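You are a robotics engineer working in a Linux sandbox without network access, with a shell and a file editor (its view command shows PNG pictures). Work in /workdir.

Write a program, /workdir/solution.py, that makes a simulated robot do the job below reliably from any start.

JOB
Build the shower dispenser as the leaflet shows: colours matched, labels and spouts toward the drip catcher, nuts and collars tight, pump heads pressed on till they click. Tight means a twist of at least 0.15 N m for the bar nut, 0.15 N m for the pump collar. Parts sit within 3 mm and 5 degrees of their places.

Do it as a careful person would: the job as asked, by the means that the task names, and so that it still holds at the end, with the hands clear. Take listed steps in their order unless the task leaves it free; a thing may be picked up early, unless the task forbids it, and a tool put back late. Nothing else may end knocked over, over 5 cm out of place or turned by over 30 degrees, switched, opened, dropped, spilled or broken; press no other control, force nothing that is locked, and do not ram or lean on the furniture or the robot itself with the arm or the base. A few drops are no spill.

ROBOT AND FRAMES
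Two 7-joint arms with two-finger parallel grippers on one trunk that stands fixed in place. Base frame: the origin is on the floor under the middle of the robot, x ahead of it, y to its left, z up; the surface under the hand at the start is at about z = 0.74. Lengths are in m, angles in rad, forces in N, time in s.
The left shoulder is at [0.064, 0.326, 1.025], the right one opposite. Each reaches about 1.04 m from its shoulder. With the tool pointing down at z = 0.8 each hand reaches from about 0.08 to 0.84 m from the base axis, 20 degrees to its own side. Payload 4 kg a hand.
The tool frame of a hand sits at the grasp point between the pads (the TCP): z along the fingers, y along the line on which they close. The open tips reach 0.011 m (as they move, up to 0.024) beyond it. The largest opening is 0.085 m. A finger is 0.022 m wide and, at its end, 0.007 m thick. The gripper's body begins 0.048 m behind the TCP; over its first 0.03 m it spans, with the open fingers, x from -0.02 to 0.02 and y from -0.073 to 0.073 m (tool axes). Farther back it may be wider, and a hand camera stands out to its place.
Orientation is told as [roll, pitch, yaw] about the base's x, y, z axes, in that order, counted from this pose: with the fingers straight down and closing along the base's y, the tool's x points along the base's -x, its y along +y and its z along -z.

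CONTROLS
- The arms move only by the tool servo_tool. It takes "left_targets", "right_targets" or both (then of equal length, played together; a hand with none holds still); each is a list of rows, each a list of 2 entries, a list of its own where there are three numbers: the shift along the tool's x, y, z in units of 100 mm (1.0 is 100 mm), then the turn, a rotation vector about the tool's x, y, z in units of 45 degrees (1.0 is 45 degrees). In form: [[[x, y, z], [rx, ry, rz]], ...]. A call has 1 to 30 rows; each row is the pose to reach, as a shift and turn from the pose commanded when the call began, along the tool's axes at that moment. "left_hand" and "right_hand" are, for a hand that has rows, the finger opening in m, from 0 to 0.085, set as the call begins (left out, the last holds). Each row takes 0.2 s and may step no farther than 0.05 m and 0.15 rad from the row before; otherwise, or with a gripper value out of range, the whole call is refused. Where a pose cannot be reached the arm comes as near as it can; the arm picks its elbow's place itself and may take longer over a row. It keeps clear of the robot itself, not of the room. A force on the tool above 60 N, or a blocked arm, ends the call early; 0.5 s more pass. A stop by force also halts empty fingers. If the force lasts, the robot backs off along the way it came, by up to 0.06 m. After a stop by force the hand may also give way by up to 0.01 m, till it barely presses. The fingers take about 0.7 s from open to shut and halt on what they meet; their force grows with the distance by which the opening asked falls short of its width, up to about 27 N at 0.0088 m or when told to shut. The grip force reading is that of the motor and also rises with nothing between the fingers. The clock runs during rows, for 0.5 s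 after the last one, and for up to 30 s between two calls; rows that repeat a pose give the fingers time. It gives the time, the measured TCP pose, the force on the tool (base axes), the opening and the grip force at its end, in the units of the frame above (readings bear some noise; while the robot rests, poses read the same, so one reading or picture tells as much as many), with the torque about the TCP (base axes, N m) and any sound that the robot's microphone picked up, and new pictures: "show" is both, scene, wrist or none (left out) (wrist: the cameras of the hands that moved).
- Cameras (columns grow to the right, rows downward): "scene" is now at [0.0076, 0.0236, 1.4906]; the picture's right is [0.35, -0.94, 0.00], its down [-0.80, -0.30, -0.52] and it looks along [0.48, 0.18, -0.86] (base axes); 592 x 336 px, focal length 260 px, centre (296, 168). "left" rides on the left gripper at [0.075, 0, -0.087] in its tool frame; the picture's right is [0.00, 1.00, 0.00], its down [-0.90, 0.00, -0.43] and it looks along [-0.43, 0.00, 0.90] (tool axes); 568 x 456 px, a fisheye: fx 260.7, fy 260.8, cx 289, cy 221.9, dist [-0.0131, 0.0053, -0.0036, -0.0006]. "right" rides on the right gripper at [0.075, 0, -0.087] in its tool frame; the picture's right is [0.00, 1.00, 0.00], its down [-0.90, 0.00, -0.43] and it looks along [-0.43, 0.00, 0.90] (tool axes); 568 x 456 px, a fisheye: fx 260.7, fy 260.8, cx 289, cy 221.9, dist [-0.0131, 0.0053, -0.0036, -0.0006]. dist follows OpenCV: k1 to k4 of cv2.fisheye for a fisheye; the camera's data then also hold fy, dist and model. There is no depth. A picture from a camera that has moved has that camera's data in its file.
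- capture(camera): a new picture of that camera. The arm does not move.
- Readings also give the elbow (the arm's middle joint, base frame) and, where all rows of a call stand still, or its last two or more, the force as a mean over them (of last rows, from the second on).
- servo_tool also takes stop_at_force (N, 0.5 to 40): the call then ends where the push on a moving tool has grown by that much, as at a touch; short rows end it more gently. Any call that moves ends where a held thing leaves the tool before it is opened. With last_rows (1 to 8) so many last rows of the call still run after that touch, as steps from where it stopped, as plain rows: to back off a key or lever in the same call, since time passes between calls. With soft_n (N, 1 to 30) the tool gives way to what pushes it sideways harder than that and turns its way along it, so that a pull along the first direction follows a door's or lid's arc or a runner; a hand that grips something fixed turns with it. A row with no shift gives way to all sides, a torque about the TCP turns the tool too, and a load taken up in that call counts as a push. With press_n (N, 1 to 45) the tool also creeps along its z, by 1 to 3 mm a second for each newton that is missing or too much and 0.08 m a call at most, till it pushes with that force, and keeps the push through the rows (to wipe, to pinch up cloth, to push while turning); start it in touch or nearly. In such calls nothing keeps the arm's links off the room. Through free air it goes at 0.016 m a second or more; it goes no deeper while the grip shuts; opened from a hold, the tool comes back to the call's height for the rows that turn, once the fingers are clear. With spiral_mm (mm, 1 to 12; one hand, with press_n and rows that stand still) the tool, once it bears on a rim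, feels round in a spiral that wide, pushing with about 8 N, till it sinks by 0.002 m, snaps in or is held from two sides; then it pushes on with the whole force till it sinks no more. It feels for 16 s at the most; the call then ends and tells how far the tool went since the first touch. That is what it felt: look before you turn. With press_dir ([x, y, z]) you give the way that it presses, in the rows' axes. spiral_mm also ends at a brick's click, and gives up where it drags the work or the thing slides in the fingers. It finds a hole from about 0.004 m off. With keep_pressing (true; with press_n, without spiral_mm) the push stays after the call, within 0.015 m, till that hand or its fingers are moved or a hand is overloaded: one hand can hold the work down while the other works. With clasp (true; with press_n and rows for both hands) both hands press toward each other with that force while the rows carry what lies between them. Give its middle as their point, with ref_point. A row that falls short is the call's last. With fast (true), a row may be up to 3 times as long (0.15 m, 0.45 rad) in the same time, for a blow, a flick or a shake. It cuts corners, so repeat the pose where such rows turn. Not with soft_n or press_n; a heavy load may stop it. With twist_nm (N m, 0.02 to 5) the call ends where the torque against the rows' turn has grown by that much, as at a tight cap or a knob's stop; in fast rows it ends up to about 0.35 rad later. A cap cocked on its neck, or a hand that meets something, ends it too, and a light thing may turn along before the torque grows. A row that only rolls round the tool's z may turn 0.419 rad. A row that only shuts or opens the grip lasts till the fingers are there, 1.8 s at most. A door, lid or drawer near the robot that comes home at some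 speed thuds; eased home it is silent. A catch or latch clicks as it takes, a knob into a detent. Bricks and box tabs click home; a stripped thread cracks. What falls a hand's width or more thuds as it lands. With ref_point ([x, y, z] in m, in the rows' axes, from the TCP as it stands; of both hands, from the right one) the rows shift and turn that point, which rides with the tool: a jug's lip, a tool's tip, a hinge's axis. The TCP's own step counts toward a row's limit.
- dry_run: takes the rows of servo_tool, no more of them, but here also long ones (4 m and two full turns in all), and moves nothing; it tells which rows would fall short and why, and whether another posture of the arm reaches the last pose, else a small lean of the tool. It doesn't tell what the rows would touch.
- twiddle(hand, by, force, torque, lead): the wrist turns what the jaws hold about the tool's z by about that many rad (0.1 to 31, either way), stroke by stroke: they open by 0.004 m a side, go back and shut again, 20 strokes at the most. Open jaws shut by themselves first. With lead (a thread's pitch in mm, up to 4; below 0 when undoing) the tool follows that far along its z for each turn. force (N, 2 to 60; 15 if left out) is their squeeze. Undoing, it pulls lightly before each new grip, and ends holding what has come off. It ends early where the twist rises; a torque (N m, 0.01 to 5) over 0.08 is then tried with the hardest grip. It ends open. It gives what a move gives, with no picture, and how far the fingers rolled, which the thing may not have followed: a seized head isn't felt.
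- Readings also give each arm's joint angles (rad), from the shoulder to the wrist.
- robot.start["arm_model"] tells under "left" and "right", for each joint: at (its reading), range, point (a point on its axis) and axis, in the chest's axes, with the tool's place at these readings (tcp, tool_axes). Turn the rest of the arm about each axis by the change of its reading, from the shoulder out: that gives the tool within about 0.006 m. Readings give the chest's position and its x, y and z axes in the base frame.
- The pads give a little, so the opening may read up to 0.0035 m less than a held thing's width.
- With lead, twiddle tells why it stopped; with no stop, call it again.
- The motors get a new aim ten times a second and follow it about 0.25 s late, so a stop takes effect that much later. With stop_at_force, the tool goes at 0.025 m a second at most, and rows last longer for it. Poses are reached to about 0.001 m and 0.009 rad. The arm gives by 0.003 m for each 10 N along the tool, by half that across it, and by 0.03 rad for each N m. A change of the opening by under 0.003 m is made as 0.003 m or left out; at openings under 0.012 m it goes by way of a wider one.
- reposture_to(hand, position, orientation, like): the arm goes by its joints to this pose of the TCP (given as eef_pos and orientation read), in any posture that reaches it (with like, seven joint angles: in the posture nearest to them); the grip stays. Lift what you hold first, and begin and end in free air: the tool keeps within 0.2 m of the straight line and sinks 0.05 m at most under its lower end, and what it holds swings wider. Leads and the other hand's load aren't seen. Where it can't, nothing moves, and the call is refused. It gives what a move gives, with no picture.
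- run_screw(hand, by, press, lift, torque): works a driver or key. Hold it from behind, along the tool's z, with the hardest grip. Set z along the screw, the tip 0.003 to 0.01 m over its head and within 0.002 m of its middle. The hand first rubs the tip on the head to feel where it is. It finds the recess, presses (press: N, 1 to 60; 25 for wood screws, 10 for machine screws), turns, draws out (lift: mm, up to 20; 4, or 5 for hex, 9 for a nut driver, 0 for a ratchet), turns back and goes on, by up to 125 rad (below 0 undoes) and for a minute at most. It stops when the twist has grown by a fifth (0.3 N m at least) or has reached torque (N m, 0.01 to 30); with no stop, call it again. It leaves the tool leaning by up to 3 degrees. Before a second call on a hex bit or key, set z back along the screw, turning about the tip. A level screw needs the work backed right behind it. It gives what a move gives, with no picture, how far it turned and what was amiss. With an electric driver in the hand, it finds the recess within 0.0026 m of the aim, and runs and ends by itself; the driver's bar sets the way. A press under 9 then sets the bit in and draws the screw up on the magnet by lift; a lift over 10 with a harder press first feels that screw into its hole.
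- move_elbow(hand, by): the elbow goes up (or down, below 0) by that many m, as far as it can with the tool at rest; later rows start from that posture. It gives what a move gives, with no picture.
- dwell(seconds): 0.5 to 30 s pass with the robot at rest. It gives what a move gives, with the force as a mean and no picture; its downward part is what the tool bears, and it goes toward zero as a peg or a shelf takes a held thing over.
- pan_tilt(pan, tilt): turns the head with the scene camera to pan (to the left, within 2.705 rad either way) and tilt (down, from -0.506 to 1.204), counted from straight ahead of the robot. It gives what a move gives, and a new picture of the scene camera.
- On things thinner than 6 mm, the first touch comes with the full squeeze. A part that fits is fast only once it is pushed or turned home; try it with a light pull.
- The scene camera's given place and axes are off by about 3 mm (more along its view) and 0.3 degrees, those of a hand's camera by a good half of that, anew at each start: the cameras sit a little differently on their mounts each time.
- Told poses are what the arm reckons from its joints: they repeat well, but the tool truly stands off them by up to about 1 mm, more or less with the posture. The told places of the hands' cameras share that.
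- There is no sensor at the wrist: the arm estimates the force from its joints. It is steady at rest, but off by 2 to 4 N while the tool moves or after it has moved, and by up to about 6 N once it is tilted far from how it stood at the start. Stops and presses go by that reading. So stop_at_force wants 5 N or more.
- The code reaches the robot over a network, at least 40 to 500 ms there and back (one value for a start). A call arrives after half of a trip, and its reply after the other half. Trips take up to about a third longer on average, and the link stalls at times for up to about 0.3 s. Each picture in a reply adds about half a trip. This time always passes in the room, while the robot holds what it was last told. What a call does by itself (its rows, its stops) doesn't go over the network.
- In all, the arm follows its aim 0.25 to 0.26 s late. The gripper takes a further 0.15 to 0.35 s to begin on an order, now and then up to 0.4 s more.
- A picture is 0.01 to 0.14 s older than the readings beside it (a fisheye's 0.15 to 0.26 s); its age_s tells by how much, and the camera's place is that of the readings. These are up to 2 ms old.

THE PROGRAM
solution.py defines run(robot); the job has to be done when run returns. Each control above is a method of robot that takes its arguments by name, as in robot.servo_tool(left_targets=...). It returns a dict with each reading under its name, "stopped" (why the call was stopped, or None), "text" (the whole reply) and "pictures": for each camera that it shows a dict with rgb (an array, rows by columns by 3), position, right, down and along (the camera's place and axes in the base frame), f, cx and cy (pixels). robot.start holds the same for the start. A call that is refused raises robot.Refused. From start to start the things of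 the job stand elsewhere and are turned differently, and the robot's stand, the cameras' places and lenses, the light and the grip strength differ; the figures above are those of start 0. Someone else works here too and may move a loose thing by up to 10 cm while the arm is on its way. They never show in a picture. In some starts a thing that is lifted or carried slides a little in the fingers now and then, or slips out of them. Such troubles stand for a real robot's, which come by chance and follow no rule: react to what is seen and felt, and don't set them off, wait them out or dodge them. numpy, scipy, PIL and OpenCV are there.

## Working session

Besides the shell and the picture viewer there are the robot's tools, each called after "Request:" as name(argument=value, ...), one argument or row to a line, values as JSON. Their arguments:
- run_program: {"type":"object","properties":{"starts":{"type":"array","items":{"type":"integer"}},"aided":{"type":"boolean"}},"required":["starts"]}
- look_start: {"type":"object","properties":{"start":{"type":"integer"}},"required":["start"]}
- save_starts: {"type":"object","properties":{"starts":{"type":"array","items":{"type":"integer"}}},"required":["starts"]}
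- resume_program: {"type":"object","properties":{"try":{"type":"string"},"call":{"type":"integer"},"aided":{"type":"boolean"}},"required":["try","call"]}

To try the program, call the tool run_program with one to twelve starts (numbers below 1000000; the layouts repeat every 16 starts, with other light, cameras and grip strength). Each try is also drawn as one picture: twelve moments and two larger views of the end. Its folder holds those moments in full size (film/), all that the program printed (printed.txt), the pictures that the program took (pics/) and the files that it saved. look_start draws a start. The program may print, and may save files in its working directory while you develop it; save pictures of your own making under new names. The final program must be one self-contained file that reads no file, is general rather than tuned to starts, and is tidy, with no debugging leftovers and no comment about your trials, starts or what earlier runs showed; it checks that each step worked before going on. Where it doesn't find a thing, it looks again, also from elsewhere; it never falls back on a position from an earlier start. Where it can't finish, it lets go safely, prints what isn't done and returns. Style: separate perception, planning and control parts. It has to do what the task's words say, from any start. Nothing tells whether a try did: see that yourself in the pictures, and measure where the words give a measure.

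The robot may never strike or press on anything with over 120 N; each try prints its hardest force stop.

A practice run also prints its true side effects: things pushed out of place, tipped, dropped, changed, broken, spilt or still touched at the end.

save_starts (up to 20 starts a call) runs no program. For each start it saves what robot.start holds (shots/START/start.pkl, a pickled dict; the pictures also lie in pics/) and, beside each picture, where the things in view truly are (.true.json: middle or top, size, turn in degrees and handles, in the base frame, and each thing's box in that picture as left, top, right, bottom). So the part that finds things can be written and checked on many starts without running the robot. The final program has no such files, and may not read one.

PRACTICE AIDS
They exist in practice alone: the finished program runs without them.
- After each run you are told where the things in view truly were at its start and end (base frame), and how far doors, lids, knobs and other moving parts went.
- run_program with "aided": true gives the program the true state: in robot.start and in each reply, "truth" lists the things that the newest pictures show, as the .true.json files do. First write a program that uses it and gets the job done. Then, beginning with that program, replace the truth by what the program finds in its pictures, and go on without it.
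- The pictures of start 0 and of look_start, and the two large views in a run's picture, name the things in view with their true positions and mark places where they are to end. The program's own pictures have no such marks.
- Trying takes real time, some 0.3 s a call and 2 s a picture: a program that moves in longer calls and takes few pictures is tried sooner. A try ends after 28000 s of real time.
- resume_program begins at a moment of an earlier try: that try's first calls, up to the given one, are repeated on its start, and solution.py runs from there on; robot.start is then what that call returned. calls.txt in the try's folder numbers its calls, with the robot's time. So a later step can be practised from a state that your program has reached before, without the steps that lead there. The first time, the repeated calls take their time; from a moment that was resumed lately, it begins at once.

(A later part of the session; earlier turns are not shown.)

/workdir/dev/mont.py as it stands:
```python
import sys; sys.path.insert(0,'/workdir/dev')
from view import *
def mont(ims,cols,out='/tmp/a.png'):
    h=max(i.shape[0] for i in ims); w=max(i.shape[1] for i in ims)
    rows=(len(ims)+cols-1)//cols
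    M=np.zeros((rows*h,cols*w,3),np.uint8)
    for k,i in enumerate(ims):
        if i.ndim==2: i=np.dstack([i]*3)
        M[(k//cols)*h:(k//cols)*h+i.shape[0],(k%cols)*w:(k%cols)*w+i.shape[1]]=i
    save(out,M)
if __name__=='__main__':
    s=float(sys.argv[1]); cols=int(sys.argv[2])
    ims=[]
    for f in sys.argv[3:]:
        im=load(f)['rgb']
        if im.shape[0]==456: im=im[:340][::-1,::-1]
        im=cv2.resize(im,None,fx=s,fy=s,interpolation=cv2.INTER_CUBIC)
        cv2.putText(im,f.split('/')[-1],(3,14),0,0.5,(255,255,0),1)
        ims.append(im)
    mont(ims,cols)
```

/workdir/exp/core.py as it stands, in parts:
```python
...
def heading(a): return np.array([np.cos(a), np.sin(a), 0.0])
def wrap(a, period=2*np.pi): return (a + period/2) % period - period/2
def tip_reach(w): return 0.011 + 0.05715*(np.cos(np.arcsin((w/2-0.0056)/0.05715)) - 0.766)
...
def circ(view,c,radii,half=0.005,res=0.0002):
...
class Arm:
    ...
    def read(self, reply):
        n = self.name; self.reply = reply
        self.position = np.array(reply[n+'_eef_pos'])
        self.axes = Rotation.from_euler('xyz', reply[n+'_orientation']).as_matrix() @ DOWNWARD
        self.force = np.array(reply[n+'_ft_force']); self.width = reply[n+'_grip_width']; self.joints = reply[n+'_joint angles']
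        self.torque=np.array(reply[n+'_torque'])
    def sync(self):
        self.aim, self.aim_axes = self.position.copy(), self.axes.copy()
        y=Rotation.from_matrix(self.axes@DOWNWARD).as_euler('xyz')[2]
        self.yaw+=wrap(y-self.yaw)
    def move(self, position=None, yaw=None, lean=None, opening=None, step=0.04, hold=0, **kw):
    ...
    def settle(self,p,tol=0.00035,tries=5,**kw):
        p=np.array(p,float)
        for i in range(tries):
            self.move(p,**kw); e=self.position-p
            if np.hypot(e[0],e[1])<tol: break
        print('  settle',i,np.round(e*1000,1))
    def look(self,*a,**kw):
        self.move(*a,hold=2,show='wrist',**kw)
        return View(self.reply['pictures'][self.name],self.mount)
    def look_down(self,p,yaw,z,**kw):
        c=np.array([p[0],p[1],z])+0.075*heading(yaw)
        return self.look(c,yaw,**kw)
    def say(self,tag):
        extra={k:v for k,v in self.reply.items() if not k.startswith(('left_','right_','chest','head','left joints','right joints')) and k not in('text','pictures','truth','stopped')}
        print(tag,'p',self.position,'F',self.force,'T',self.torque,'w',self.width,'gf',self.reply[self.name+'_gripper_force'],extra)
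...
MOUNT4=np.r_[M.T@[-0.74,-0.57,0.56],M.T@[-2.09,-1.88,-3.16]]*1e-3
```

View /tmp/a.png

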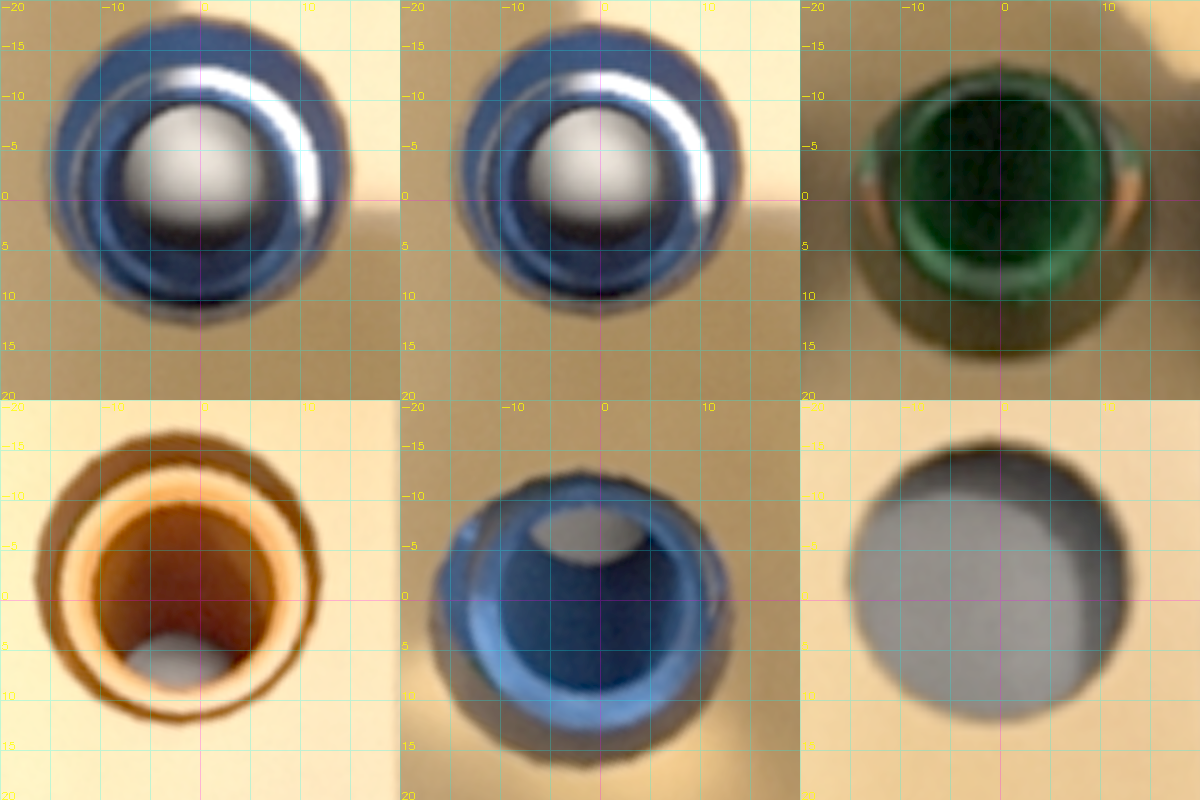

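```bash
cd /workdir; tail -3 runs/008_start4/calls.txt; cat >> exp/core.py <<'E'
def at(p,z): return np.array([p[0],p[1],z])
def tr(L,names):
    for t in L.reply.get('truth',[]):
        if any(n in t['name'] for n in names): print('    T',t['name'],t['centre'],t['yaw'],t['tilt'],t['foot_top_z'])
SY=-1.5848; U=heading(SY); O=np.array([0.4882,0.2136,0.75])
E
cat > exp/m2.py <<'E'
def run(robot):
    L=Arm(robot,'left'); L.mount=MOUNT4
    L.move(opening=0.06,hold=2); L.move(at(L.aim,0.93))
    for k,p in ((-1,(0.335,-0.19)),):
        V=L.look_down(O+U*.122*k,1.5,0.90); s=circ(V,at(O+U*.122*k,0.869),[.003],0.002)
        L.move(at(L.aim,0.95)); L.move(at(p,0.95),2.0); V=L.look_down(p,2.0,0.80,opening=0.045); c=circ(V,at(p,0.757),[.012,.0033])
        zt=0.7455+tip_reach(.023)
        L.move(at(c,0.79)); L.settle(at(c,zt)); L.move(opening=0.0,hold=4); L.say('nut gripped')
        L.look(at(c,0.95)); L.move(at(s,0.95),2.5); L.look(at(s,0.92)); L.settle(at(s,0.898))
        L.move(at(s,0.880),step=0.002,stop_at_force=6); L.say('nut down'); print('floor',L.position[2]-zt+0.744)
        L.look(); tr(L,['nut','stand'])
        L.move(press_n=6,hold=4); L.say('pressed')
        d=robot.twiddle(hand='left',by=6.0,force=15,torque=0.25,lead=1.0); L.read(d); L.sync(); print(d['text']); L.look(); tr(L,['nut','stand'])
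E
cat exp/core.py exp/m2.py > solution.py
```

```text
75 131.0 s servo_tool
76 132.8 s servo_tool
77 134.1 s servo_tool
```

Request:
resume_program(
  try="runs/008_start4",
  call=77,
  aided=true,
)

```text
start 4: the program ran to its end; ended at 191 s after 23 calls; force stops 0; side effects: none; picture: runs/009_start4/film.png
truly, at the start (base frame, m): dispenser stand middle [0.461, 0.215, 0.804], turned -91.0 degrees; drip catcher middle [0.415, 0.52, 0.753], turned -90.0 degrees; locking bar middle [0.34, 0.52, 0.76], turned -90.0 degrees; shampoo flask middle [0.505, 0.435, 0.808], turned -90.0 degrees; marker ring middle [0.328, -0.062, 0.748], turned -87.0 degrees; pump core middle [0.544, -0.011, 0.812], turned -87.0 degrees; conditioner flask middle [0.505, 0.605, 0.808], turned -90.0 degrees; marker ring middle [0.332, -0.127, 0.748], turned -87.0 degrees; pump core middle [0.548, -0.081, 0.812], turned -87.0 degrees; shower gel flask middle [0.505, 0.52, 0.808], turned -90.0 degrees; marker ring middle [0.325, 0.003, 0.748], turned -87.0 degrees; pump core middle [0.551, -0.151, 0.812], turned -87.0 degrees; bar nut middle [0.335, -0.19, 0.75], turned -87.0 degrees; bar nut middle [0.4, -0.187, 0.75], turned -87.0 degrees; pump collar middle [0.39, 0.006, 0.753], turned -87.0 degrees; pump head middle [0.459, -0.023, 0.755], turned -87.0 degrees
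truly, at the end (base frame, m): dispenser stand middle [0.461, 0.214, 0.804], turned -90.0 degrees; drip catcher middle [0.424, 0.215, 0.761], turned -90.0 degrees; locking bar middle [0.487, 0.213, 0.853], turned -90.0 degrees; shampoo flask middle [0.488, 0.286, 0.816], turned -91.0 degrees; marker ring middle [0.328, -0.062, 0.748], turned -87.0 degrees; pump core middle [0.544, -0.011, 0.812], turned -87.0 degrees; conditioner flask middle [0.488, 0.214, 0.816], turned -91.0 degrees; marker ring middle [0.332, -0.127, 0.748], turned -87.0 degrees; pump core middle [0.548, -0.081, 0.812], turned -87.0 degrees; shower gel flask middle [0.487, 0.143, 0.816], turned -91.0 degrees; marker ring middle [0.325, 0.003, 0.748], turned -87.0 degrees; pump core middle [0.551, -0.151, 0.812], turned -87.0 degrees; bar nut middle [0.489, 0.336, 0.868], turned -45.0 degrees; bar nut middle [0.4, -0.187, 0.75], turned -87.0 degrees; pump collar middle [0.39, 0.006, 0.753], turned -87.0 degrees; pump head middle [0.459, -0.023, 0.755], turned -87.0 degrees
  circ [0.4891 0.334  0.869 ] coarse d [0.41 0.17] r 3.09 q 0.46 s 0.71
  circ [ 0.3337 -0.1906  0.757 ] coarse d [0.08 0.03] r 12.14 q 0.94 s 0.89
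  settle 1 [ 0.1  0.1 -0.5]
nut gripped p [ 0.3333 -0.1909  0.7693] F [-2.9 -0.4 -1.3] T [ 0.03 -0.39  0.16] w 0.0237 gf 30.9 {'t': 150.7}
  settle 4 [ 0.3 -0.1  0.1]
  STOP stopped in row 7 (left hand): the force on the tool changed by as much as was asked; the c
nut down p [0.4893 0.3357 0.888 ] F [-2.9  1.9  2.1] T [ 0.05 -0.42  0.14] w 0.0237 gf 31.0 {'t': 164.3, 'stopped in row 7 (left hand)': "the force on the tool changed by as much as was asked; the commanded pose now lies on the row's line, as far along as the tool got"}
floor 0.8624322652487765
    T dispenser stand [0.461, 0.214, 0.804] -90.0 0 [0.74, 0.869]
    T bar nut [0.489, 0.336, 0.869] -60.0 0 [0.863, 0.876]
    T bar nut [0.4, -0.187, 0.75] -87.0 0 [0.744, 0.757]
pressed p [0.4893 0.3357 0.888 ] F [-2.2  2.4  5.9] T [ 0.08 -0.35  0.13] w 0.0237 gf 30.5 {'t': 167.3}
t: 189.7
left_eef_pos: [0.4884, 0.3361, 0.8872]
left_orientation: [-0.002, 0.003, -0.358]
left_ft_force: [-1.8, -1.5, 0.4]
left_mean force: [-1.79, -1.47, 0.26]
left_torque: [0.23, -0.3, 0.11]
left_grip_width: 0.0355
left_gripper_force: 0.1
left_joint angles: [-0.653, 0.703, -1.011, 1.782, 0.681, 1.054, 2.887]
left_elbow: [0.2678, 0.4991, 1.3489]
right_eef_pos: [0.3296, -0.5002, 1.1005]
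right_orientation: [0.0, -0.002, -0.002]
right_ft_force: [0.9, 1.5, -0.3]
right_mean force: [0.93, 1.5, -0.29]
right_torque: [-0.16, 0.3, 0.04]
right_grip_width: 0.0851
right_gripper_force: 0.1
right_joint angles: [-1.684, 0.585, -1.845, 1.644, 0.564, 1.658, 2.985]
right_elbow: [0.0212, -0.554, 1.379]
chest position: [0.0, 0.0001, 1.0247]
chest axes: [[1.0, 0.0, 0.0], [0.0, 1.0, 0.0], [0.0, 0.0, 1.0]]
head pan, tilt: [0.412, 0.956]
fingers rolled: 6.004
strokes: 3
    T dispenser stand [0.461, 0.214, 0.804] -90.0 0 [0.74, 0.869]
    T bar nut [0.489, 0.336, 0.868] -45.0 0 [0.862, 0.875]
    T bar nut [0.4, -0.187, 0.75] -87.0 0 [0.744, 0.757]
```

```bash
cd /workdir; head -20 runs/009_start4/printed.txt | cut -c1-220;  python3 dev/mont.py 1.05 3 $(ls runs/009_start4/pics/*_left.png | tail -6)
```

```text
  circ [0.4891 0.334  0.869 ] coarse d [0.41 0.17] r 3.09 q 0.46 s 0.71
  circ [ 0.3337 -0.1906  0.757 ] coarse d [0.08 0.03] r 12.14 q 0.94 s 0.89
  settle 1 [ 0.1  0.1 -0.5]
nut gripped p [ 0.3333 -0.1909  0.7693] F [-2.9 -0.4 -1.3] T [ 0.03 -0.39  0.16] w 0.0237 gf 30.9 {'t': 150.7}
  settle 4 [ 0.3 -0.1  0.1]
  STOP stopped in row 7 (left hand): the force on the tool changed by as much as was asked; the c
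nut down p [0.4893 0.3357 0.888 ] F [-2.9  1.9  2.1] T [ 0.05 -0.42  0.14] w 0.0237 gf 31.0 {'t': 164.3, 'stopped in row 7 (left hand)': "the force on the tool changed by as much as was asked; the commanded pose now lies
floor 0.8624322652487765
    T dispenser stand [0.461, 0.214, 0.804] -90.0 0 [0.74, 0.869]
    T bar nut [0.489, 0.336, 0.869] -60.0 0 [0.863, 0.876]
    T bar nut [0.4, -0.187, 0.75] -87.0 0 [0.744, 0.757]
pressed p [0.4893 0.3357 0.888 ] F [-2.2  2.4  5.9] T [ 0.08 -0.35  0.13] w 0.0237 gf 30.5 {'t': 167.3}
t: 189.7
left_eef_pos: [0.4884, 0.3361, 0.8872]
left_orientation: [-0.002, 0.003, -0.358]
left_ft_force: [-1.8, -1.5, 0.4]
left_mean force: [-1.79, -1.47, 0.26]
left_torque: [0.23, -0.3, 0.11]
left_grip_width: 0.0355
left_gripper_force: 0.1
```

View /tmp/a.png

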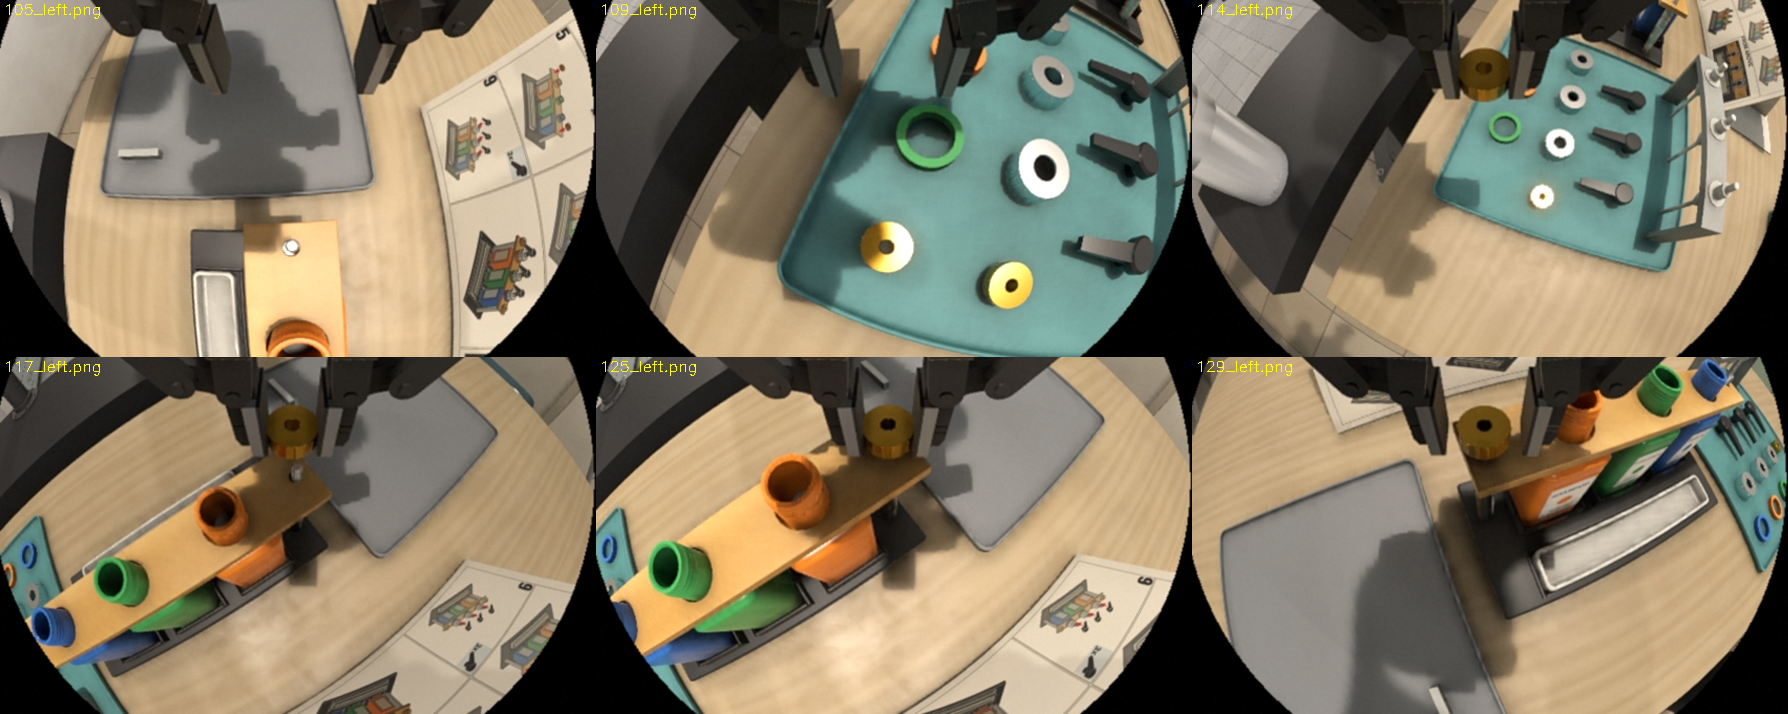

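```bash
cd /workdir; cat >> exp/core.py <<'E'
def tw(L,by,torque,lead,force=15):
    d=L.robot.twiddle(hand=L.name,by=by,force=force,torque=torque,lead=lead); L.read(d); L.sync()
    az=np.arctan2(L.position[1]-0.33,L.position[0]-0.06); est=np.pi+az-L.joints[6]
    L.yaw=est+wrap(L.yaw-est)
    L.say('twiddle'); print('   ',d['stopped'],'|',d['text'].split('head pan')[1].replace('\n',' | '))
    return d
def unw(L):
    az=np.arctan2(L.position[1]-0.33,L.position[0]-0.06); est=np.pi+az-L.joints[6]
    L.yaw=est+wrap(L.yaw-est)
E
cat > exp/m3.py <<'E'
def run(robot):
    L=Arm(robot,'left'); L.mount=MOUNT4; unw(L)
    for i in range(3):
        d=tw(L,20,0.25,1.0); L.look(); tr(L,['nut','stand'])
        if d['stopped'] or d['fingers rolled']<19: break
    d=tw(L,2,0.25,1.0); L.look(); tr(L,['nut','stand'])
    L.move(at(L.aim,0.95))
E
cat exp/core.py exp/m3.py > solution.py
```

```text
(no output)
```

Request:
resume_program(
  try="runs/009_start4",
  call=100,
  aided=true,
)

```text
start 4: the program ran to its end; ended at 288 s after 5 calls; force stops 0; side effects: none; picture: runs/010_start4/film.png
truly, at the start (base frame, m): dispenser stand middle [0.461, 0.215, 0.804], turned -91.0 degrees; drip catcher middle [0.415, 0.52, 0.753], turned -90.0 degrees; locking bar middle [0.34, 0.52, 0.76], turned -90.0 degrees; shampoo flask middle [0.505, 0.435, 0.808], turned -90.0 degrees; marker ring middle [0.328, -0.062, 0.748], turned -87.0 degrees; pump core middle [0.544, -0.011, 0.812], turned -87.0 degrees; conditioner flask middle [0.505, 0.605, 0.808], turned -90.0 degrees; marker ring middle [0.332, -0.127, 0.748], turned -87.0 degrees; pump core middle [0.548, -0.081, 0.812], turned -87.0 degrees; shower gel flask middle [0.505, 0.52, 0.808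], turned -90.0 degrees; marker ring middle [0.325, 0.003, 0.748], turned -87.0 degrees; pump core middle [0.551, -0.151, 0.812], turned -87.0 degrees; bar nut middle [0.335, -0.19, 0.75], turned -87.0 degrees; bar nut middle [0.4, -0.187, 0.75], turned -87.0 degrees; pump collar middle [0.39, 0.006, 0.753], turned -87.0 degrees; pump head middle [0.459, -0.023, 0.755], turned -87.0 degrees
truly, at the end (base frame, m): dispenser stand middle [0.461, 0.214, 0.804], turned -90.0 degrees; drip catcher middle [0.424, 0.215, 0.761], turned -90.0 degrees; locking bar middle [0.487, 0.213, 0.853], turned -90.0 degrees; shampoo flask middle [0.488, 0.286, 0.816], turned -91.0 degrees; marker ring middle [0.328, -0.062, 0.748], turned -87.0 degrees; pump core middle [0.544, -0.011, 0.812], turned -87.0 degrees; conditioner flask middle [0.488, 0.214, 0.816], turned -91.0 degrees; marker ring middle [0.332, -0.127, 0.748], turned -87.0 degrees; pump core middle [0.548, -0.081, 0.812], turned -87.0 degrees; shower gel flask middle [0.487, 0.143, 0.816], turned -91.0 degrees; marker ring middle [0.325, 0.003, 0.748], turned -87.0 degrees; pump core middle [0.551, -0.151, 0.812], turned -87.0 degrees; bar nut middle [0.489, 0.336, 0.866], turned 7.0 degrees; bar nut middle [0.4, -0.187, 0.75], turned -87.0 degrees; pump collar middle [0.39, 0.006, 0.753], turned -87.0 degrees; pump head middle [0.459, -0.023, 0.755], turned -87.0 degrees
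twiddle p [0.4887 0.336  0.886 ] F [-1.1 -0.8 -1.1] T [ 0.08 -0.26  0.04] w 0.0355 gf 0.0 {'t': 262.0, 'fingers rolled': 15.882, 'strokes': 6}
    None | , tilt: [0.412, 0.956] | fingers rolled: 15.882 | strokes: 6
    T dispenser stand [0.461, 0.214, 0.804] -90.0 0 [0.74, 0.869]
    T bar nut [0.489, 0.336, 0.866] 122.0 0 [0.859, 0.872]
    T bar nut [0.4, -0.187, 0.75] -87.0 0 [0.744, 0.757]
twiddle p [0.489  0.3357 0.885 ] F [-1.9  0.4 -1. ] T [-0.12 -0.36  0.17] w 0.0352 gf 0.1 {'t': 285.1, 'fingers rolled': 2.007, 'strokes': 2}
    None | , tilt: [0.412, 0.956] | fingers rolled: 2.007 | strokes: 2
    T dispenser stand [0.461, 0.214, 0.804] -90.0 0 [0.74, 0.869]
    T bar nut [0.489, 0.336, 0.866] 7.0 0 [0.859, 0.872]
    T bar nut [0.4, -0.187, 0.75] -87.0 0 [0.744, 0.757]
```

```bash
cd /workdir; cat > exp/m3.py <<'E'
def run(robot):
    L=Arm(robot,'left'); L.mount=MOUNT4; unw(L)
    for i in range(4):
        d=tw(L,12 if i<2 else 2,0.25,1.0); L.look(); tr(L,['nut','stand']); print(L.joints)
    L.move(at(L.aim,0.95))
E
cat exp/core.py exp/m3.py > solution.py
```

```text
(no output)
```

Request:
resume_program(
  try="runs/010_start4",
  call=104,
  aided=true,
)

```text
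start 4: the program ran to its end; ended at 397 s after 9 calls; force stops 0; side effects: none; picture: runs/011_start4/film.png
truly, at the start (base frame, m): dispenser stand middle [0.461, 0.215, 0.804], turned -91.0 degrees; drip catcher middle [0.415, 0.52, 0.753], turned -90.0 degrees; locking bar middle [0.34, 0.52, 0.76], turned -90.0 degrees; shampoo flask middle [0.505, 0.435, 0.808], turned -90.0 degrees; marker ring middle [0.328, -0.062, 0.748], turned -87.0 degrees; pump core middle [0.544, -0.011, 0.812], turned -87.0 degrees; conditioner flask middle [0.505, 0.605, 0.808], turned -90.0 degrees; marker ring middle [0.332, -0.127, 0.748], turned -87.0 degrees; pump core middle [0.548, -0.081, 0.812], turned -87.0 degrees; shower gel flask middle [0.505, 0.52, 0.808], turned -90.0 degrees; marker ring middle [0.325, 0.003, 0.748], turned -87.0 degrees; pump core middle [0.551, -0.151, 0.812], turned -87.0 degrees; bar nut middle [0.335, -0.19, 0.75], turned -87.0 degrees; bar nut middle [0.4, -0.187, 0.75], turned -87.0 degrees; pump collar middle [0.39, 0.006, 0.753], turned -87.0 degrees; pump head middle [0.459, -0.023, 0.755], turned -87.0 degrees
truly, at the end (base frame, m): dispenser stand middle [0.461, 0.214, 0.804], turned -90.0 degrees; drip catcher middle [0.424, 0.215, 0.761], turned -90.0 degrees; locking bar middle [0.487, 0.213, 0.853], turned -90.0 degrees; shampoo flask middle [0.488, 0.286, 0.816], turned -91.0 degrees; marker ring middle [0.328, -0.062, 0.748], turned -87.0 degrees; pump core middle [0.544, -0.011, 0.812], turned -87.0 degrees; conditioner flask middle [0.488, 0.214, 0.816], turned -91.0 degrees; marker ring middle [0.332, -0.127, 0.748], turned -87.0 degrees; pump core middle [0.548, -0.081, 0.812], turned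 -87.0 degrees; shower gel flask middle [0.487, 0.143, 0.816], turned -91.0 degrees; marker ring middle [0.325, 0.003, 0.748], turned -87.0 degrees; pump core middle [0.551, -0.151, 0.812], turned -87.0 degrees; bar nut middle [0.489, 0.336, 0.863], turned -83.0 degrees; bar nut middle [0.4, -0.187, 0.75], turned -87.0 degrees; pump collar middle [0.39, 0.006, 0.753], turned -87.0 degrees; pump head middle [0.459, -0.023, 0.755], turned -87.0 degrees
twiddle p [0.4885 0.336  0.8837] F [-1.8  0.2 -0.4] T [ 0.15 -0.39  0.13] w 0.0352 gf 0.0 {'t': 343.5, 'fingers rolled': 12.008, 'strokes': 5}
    None | , tilt: [0.412, 0.956] | fingers rolled: 12.008 | strokes: 5
    T dispenser stand [0.461, 0.214, 0.804] -90.0 0 [0.74, 0.869]
    T bar nut [0.489, 0.336, 0.864] 39.0 0 [0.857, 0.87]
    T bar nut [0.4, -0.187, 0.75] -87.0 0 [0.744, 0.757]
[-0.581, 0.637, -0.86, 1.798, 0.574, 0.974, 2.478]
twiddle p [0.4888 0.336  0.8835] F [-2.5  1.1 -1.4] T [-0.04 -0.33  0.12] w 0.0355 gf 0.1 {'t': 369.6, 'fingers rolled': 1.833, 'strokes': 3}
    the twist at the wrist rose to the torque asked for | , tilt: [0.412, 0.956] | fingers rolled: 1.833 | strokes: 3 | stopped: the twist at the wrist rose to the torque asked for
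    T dispenser stand [0.461, 0.214, 0.804] -90.0 0 [0.74, 0.869]
    T bar nut [0.489, 0.336, 0.863] -81.0 0 [0.857, 0.87]
    T bar nut [0.4, -0.187, 0.75] -87.0 0 [0.744, 0.757]
[-0.23, 0.499, -0.304, 1.803, 0.187, 0.871, 0.785]
twiddle p [0.4887 0.3361 0.8835] F [ 0.7 -1.3 -0.5] T [ 0.26 -0.07  0.07] w 0.0355 gf 0.0 {'t': 382.1, 'fingers rolled': 0.0, 'strokes': 2}
    the twist at the wrist rose to the torque asked for | , tilt: [0.412, 0.956] | fingers rolled: 0.0 | strokes: 2 | stopped: the twist at the wrist rose to the torque asked for
    T dispenser stand [0.461, 0.214, 0.804] -90.0 0 [0.74, 0.869]
    T bar nut [0.489, 0.336, 0.863] -82.0 0 [0.857, 0.87]
    T bar nut [0.4, -0.187, 0.75] -87.0 0 [0.744, 0.757]
[-0.236, 0.501, -0.311, 1.801, 0.192, 0.873, 0.813]
twiddle p [0.4885 0.3364 0.8836] F [-3.5  0.  -0.5] T [ 0.05 -0.51  0.15] w 0.0355 gf 0.1 {'t': 394.6, 'fingers rolled': 0.0, 'strokes': 2}
    the twist at the wrist rose to the torque asked for | , tilt: [0.412, 0.956] | fingers rolled: 0.0 | strokes: 2 | stopped: the twist at the wrist rose to the torque asked for
    T dispenser stand [0.461, 0.214, 0.804] -90.0 0 [0.74, 0.869]
    T bar nut [0.489, 0.336, 0.863] -83.0 0 [0.857, 0.87]
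    T bar nut [0.4, -0.187, 0.75] -87.0 0 [0.744, 0.757]
[-0.237, 0.499, -0.312, 1.805, 0.194, 0.869, 0.82]
```

```bash
cd /workdir; cat > exp/m4.py <<'E'
def run(robot):
    L=Arm(robot,'left'); L.mount=MOUNT4; unw(L)
    n=O-U*0.072
    L.move(at(n,0.96),1.5); V=L.look_down(n,1.5,0.915); n=circ(V,at(n,0.88),[.012,.0093]); print(n)
    # ring
    p=(0.328,-0.062); L.move(at(L.aim,0.95)); L.move(at(p,0.95),2.0); V=L.look_down(p,2.0,0.80,opening=0.06); c=circ(V,at(p,0.752),[.0185,.0135])
    zt=0.7452+tip_reach(.036)
    L.move(at(c,0.79)); L.settle(at(c,zt)); L.move(opening=0.0,hold=4); L.say('ring gripped')
    L.look(at(c,0.95)); L.move(at(n,0.95)); L.look(at(n,0.925)); L.settle(at(n,0.908))
    L.move(at(n,0.878),step=0.003,stop_at_force=6); L.say('ring down'); print('floor',L.position[2]-zt+0.744)
    L.move(opening=0.048,hold=2); L.look(at(n,0.93)); tr(L,['ring','stand'])
    # core
    p=(0.544,-0.011); L.move(at(L.aim,0.95)); L.move(at(p,0.95),0.0); V=L.look_down(p,0.0,0.91,opening=0.035); c=circ(V,at(p,0.8495),[.0125])
    circ(V,at(p,0.877),[.0033],0.002)
    zt=0.852+tip_reach(.013)
    L.move(at(c,0.91)); L.settle(at(c,zt)); L.move(opening=0.0,hold=4); L.say('core gripped')
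    L.look(at(c,1.02),step=0.02); L.look(at(n,1.03)); L.settle(at(n,1.015))
    L.move(at(n,0.95),step=0.01,stop_at_force=6); L.look()
    L.move(at(n,0.90),step=0.005,stop_at_force=6); L.say('core down'); print('floor',L.position[2]-zt+0.848)
    L.move(opening=0.03,hold=2); L.move(at(n,0.95)); V=L.look_down(n,0.0,0.94); tr(L,['core','stand'])
    circ(V,at(n,0.8815),[.0125]); s=circ(V,at(n,0.909),[.0033],0.002)
    # collar
    p=(0.39,0.006); L.move(at(L.aim,0.98)); L.move(at(p,0.98),2.0); V=L.look_down(p,2.0,0.81,opening=0.055); c=circ(V,at(p,0.762),[.0165,.0073])
    zt=0.7475+tip_reach(.032)
    L.move(at(c,0.80)); L.settle(at(c,zt)); L.move(opening=0.0,hold=4); L.say('collar gripped')
    L.look(at(c,0.98)); L.move(at(n,0.98)); L.look(at(n,0.955)); L.settle(at(n,0.94))
    L.move(at(n,0.885),step=0.003,stop_at_force=6); L.say('collar down'); print('floor',L.position[2]-zt+0.744)
    L.look(); tr(L,['collar','stand'])
    for i in range(4):
        d=tw(L,6.28,0.25,3.0); L.look(); tr(L,['collar','stand'])
        if d['stopped']: break
    L.move(at(L.aim,0.97))
E
cat exp/core.py exp/m4.py > solution.py
```

```text
(no output)
```

Request:
resume_program(
  try="runs/011_start4",
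  call=113,
  aided=true,
)

```text
start 4: the program ran to its end; ended at 608 s after 67 calls; force stops 0; side effects: none; picture: runs/012_start4/film.png
truly, at the start (base frame, m): dispenser stand middle [0.461, 0.215, 0.804], turned -91.0 degrees; drip catcher middle [0.415, 0.52, 0.753], turned -90.0 degrees; locking bar middle [0.34, 0.52, 0.76], turned -90.0 degrees; shampoo flask middle [0.505, 0.435, 0.808], turned -90.0 degrees; marker ring middle [0.328, -0.062, 0.748], turned -87.0 degrees; pump core middle [0.544, -0.011, 0.812], turned -87.0 degrees; conditioner flask middle [0.505, 0.605, 0.808], turned -90.0 degrees; marker ring middle [0.332, -0.127, 0.748], turned -87.0 degrees; pump core middle [0.548, -0.081, 0.812], turned -87.0 degrees; shower gel flask middle [0.505, 0.52, 0.808], turned -90.0 degrees; marker ring middle [0.325, 0.003, 0.748], turned -87.0 degrees; pump core middle [0.551, -0.151, 0.812], turned -87.0 degrees; bar nut middle [0.335, -0.19, 0.75], turned -87.0 degrees; bar nut middle [0.4, -0.187, 0.75], turned -87.0 degrees; pump collar middle [0.39, 0.006, 0.753], turned -87.0 degrees; pump head middle [0.459, -0.023, 0.755], turned -87.0 degrees
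truly, at the end (base frame, m): dispenser stand middle [0.461, 0.214, 0.804], turned -90.0 degrees; drip catcher middle [0.424, 0.215, 0.761], turned -90.0 degrees; locking bar middle [0.487, 0.213, 0.853], turned -90.0 degrees; shampoo flask middle [0.488, 0.286, 0.816], turned -89.0 degrees; marker ring middle [0.488, 0.286, 0.861], turned -95.0 degrees; pump core middle [0.489, 0.286, 0.844], turned -80.0 degrees; conditioner flask middle [0.488, 0.214, 0.816], turned -91.0 degrees; marker ring middle [0.332, -0.127, 0.748], turned -87.0 degrees; pump core middle [0.548, -0.081, 0.812], turned -87.0 degrees; shower gel flask middle [0.487, 0.143, 0.816], turned -91.0 degrees; marker ring middle [0.325, 0.003, 0.748], turned -87.0 degrees; pump core middle [0.551, -0.151, 0.812], turned -87.0 degrees; bar nut middle [0.489, 0.336, 0.863], turned -82.0 degrees; bar nut middle [0.4, -0.187, 0.75], turned -87.0 degrees; pump collar middle [0.488, 0.286, 0.876], turned -107.0 degrees; pump head middle [0.459, -0.024, 0.755], turned -87.0 degrees
[0.548, -0.081, 0.812] -87.0 0 [0.748, 0.877]
    T pump core [0.551, -0.151, 0.812] -87.0 0 [0.748, 0.877]
  circ [0.4878 0.2851 0.8815] coarse d [-0.04  0.14] r 12.67 q 0.82 s 0.88
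  circ [0.4878 0.2848 0.909 ] coarse d [-0.19 -0.02] r 3.4 q 0.85 s 0.88
  circ [0.3898 0.0053 0.762 ] coarse d [0.03 0.09] r 16.63 q 1.0 s 0.95
  settle 0 [ 0.  -0.2 -0.2]
collar gripped p [0.3899 0.0057 0.771 ] F [-2.2 -0.1 -0.5] T [ 0.03 -0.35  0.13] w 0.0329 gf 31.0 {'t': 472.9}
  settle 4 [-0.2 -0.6  0. ]
  STOP stopped in row 16 (left hand): the force on the tool changed by as much as was asked; the 
collar down p [0.4876 0.2854 0.8995] F [-1.9 -2.7  1.6] T [ 0.32 -0.3   0.26] w 0.0329 gf 30.3 {'t': 486.8, 'stopped in row 16 (left hand)': "the force on the tool changed by as much as was asked; the commanded pose now lies on the row's line, as far along as the tool got"}
floor 0.8725811483812165
    T dispenser stand [0.461, 0.214, 0.804] -90.0 0 [0.74, 0.869]
    T pump collar [0.488, 0.286, 0.882] -87.0 0 [0.873, 0.891]
twiddle p [0.4883 0.2853 0.8972] F [-2.3  0.3 -0.4] T [-0.07 -0.44  0.2 ] w 0.0488 gf 0.2 {'t': 521.3, 'fingers rolled': 6.283, 'strokes': 4}
    None | , tilt: [0.412, 0.956] | fingers rolled: 6.283 | strokes: 4
    T dispenser stand [0.461, 0.214, 0.804] -90.0 0 [0.74, 0.869]
    T pump collar [0.488, 0.286, 0.88] -88.0 0 [0.871, 0.889]
twiddle p [0.4882 0.2864 0.8952] F [-1.7  0.1 -0.4] T [ 0.06 -0.18  0.12] w 0.0488 gf 0.2 {'t': 556.1, 'fingers rolled': 6.283, 'strokes': 4}
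    None | , tilt: [0.412, 0.956] | fingers rolled: 6.283 | strokes: 4
    T dispenser stand [0.461, 0.214, 0.804] -90.0 0 [0.74, 0.869]
    T pump collar [0.488, 0.286, 0.878] -87.0 0 [0.869, 0.887]
twiddle p [0.4878 0.286  0.8938] F [-2.1  0.8  0.6] T [-0.18 -0.24  0.14] w 0.0488 gf 0.0 {'t': 591.2, 'fingers rolled': 6.283, 'strokes': 4}
    None | , tilt: [0.412, 0.956] | fingers rolled: 6.283 | strokes: 4
    T dispenser stand [0.461, 0.214, 0.804] -90.0 0 [0.74, 0.869]
    T pump collar [0.488, 0.286, 0.876] -87.0 0 [0.867, 0.885]
twiddle p [0.4879 0.2862 0.8937] F [-2.3 -1.3 -1.1] T [ 0.1  -0.34  0.06] w 0.0488 gf 0.1 {'t': 605.5, 'fingers rolled': 0.209, 'strokes': 2}
    the twist at the wrist rose to the torque asked for | , tilt: [0.412, 0.956] | fingers rolled: 0.209 | strokes: 2 | stopped: the twist at the wrist rose to the torque asked for
    T dispenser stand [0.461, 0.214, 0.804] -90.0 0 [0.74, 0.869]
    T pump collar [0.488, 0.286, 0.876] -107.0 0 [0.867, 0.885]
```

```bash
cd /workdir; head -32 runs/012_start4/printed.txt | cut -c1-170;  python3 dev/mont.py 1.05 3 $(ls runs/012_start4/pics/*_left.png | tail -n +3 | head -15); tail -1 runs/012_start4/calls.txt
```

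```text
  circ [0.4876 0.2852 0.88  ] coarse d [ 0.2  -0.02] r 12.22 q 0.79 s 0.91
[0.4876073  0.28521359 0.88      ]
  circ [ 0.3277 -0.0627  0.752 ] coarse d [ 0.08 -0.06] r 18.62 q 1.0 s 0.97
  settle 4 [ 0.6 -0.4  0.1]
ring gripped p [ 0.328  -0.0627  0.7683] F [-2.1  0.4 -1.1] T [-0.1  -0.32  0.19] w 0.0366 gf 30.7 {'t': 414.2}
  settle 4 [ 0.3 -0.4  0. ]
  STOP stopped in row 11 (left hand): the force on the tool changed by as much as was asked; the 
ring down p [0.4879 0.2859 0.8814] F [-2.   1.1  1.1] T [-0.16 -0.23  0.11] w 0.0359 gf 29.0 {'t': 427.6, 'stopped in row 11 (left hand)': "the force on the tool changed 
floor 0.8571883483070227
    T dispenser stand [0.461, 0.214, 0.804] -90.0 0 [0.74, 0.869]
    T marker ring [0.488, 0.286, 0.861] -97.0 0 [0.857, 0.865]
    T marker ring [0.332, -0.127, 0.748] -87.0 0 [0.744, 0.752]
    T marker ring [0.325, 0.003, 0.748] -87.0 0 [0.744, 0.752]
  circ [ 0.543  -0.0119  0.8495] coarse d [-0.01 -0.08] r 12.3 q 0.65 s 0.72
  circ [ 0.543 -0.012  0.877] coarse d [-0.04  0.18] r 3.49 q 0.97 s 0.86
  settle 3 [-0.2 -0.2  0.8]
core gripped p [ 0.5432 -0.0122  0.8762] F [-2.4 -0.1 -1. ] T [ 0.05 -0.31  0.19] w 0.0137 gf 31.6 {'t': 443.9}
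  settle 1 [ 0.3 -0.1  0.6]
  STOP stopped in row 10 (left hand): the force on the tool changed by as much as was asked; the 
core down p [0.4878 0.2853 0.9111] F [-1.7 -0.7  0.8] T [ 0.05 -0.23  0.21] w 0.0133 gf 31.6 {'t': 458.2, 'stopped in row 10 (left hand)': "the force on the tool changed 
floor 0.8827339870535987
    T dispenser stand [0.461, 0.214, 0.804] -90.0 0 [0.74, 0.869]
    T pump core [0.489, 0.286, 0.844] -81.0 0 [0.78, 0.909]
    T pump core [0.548, -0.081, 0.812] -87.0 0 [0.748, 0.877]
    T pump core [0.551, -0.151, 0.812] -87.0 0 [0.748, 0.877]
  circ [0.4878 0.2851 0.8815] coarse d [-0.04  0.14] r 12.67 q 0.82 s 0.88
  circ [0.4878 0.2848 0.909 ] coarse d [-0.19 -0.02] r 3.4 q 0.85 s 0.88
  circ [0.3898 0.0053 0.762 ] coarse d [0.03 0.09] r 16.63 q 1.0 s 0.95
  settle 0 [ 0.  -0.2 -0.2]
collar gripped p [0.3899 0.0057 0.771 ] F [-2.2 -0.1 -0.5] T [ 0.03 -0.35  0.13] w 0.0329 gf 31.0 {'t': 472.9}
  settle 4 [-0.2 -0.6  0. ]
  STOP stopped in row 16 (left hand): the force on the tool changed by as much as was asked; the 
180 608.0 s servo_tool
```

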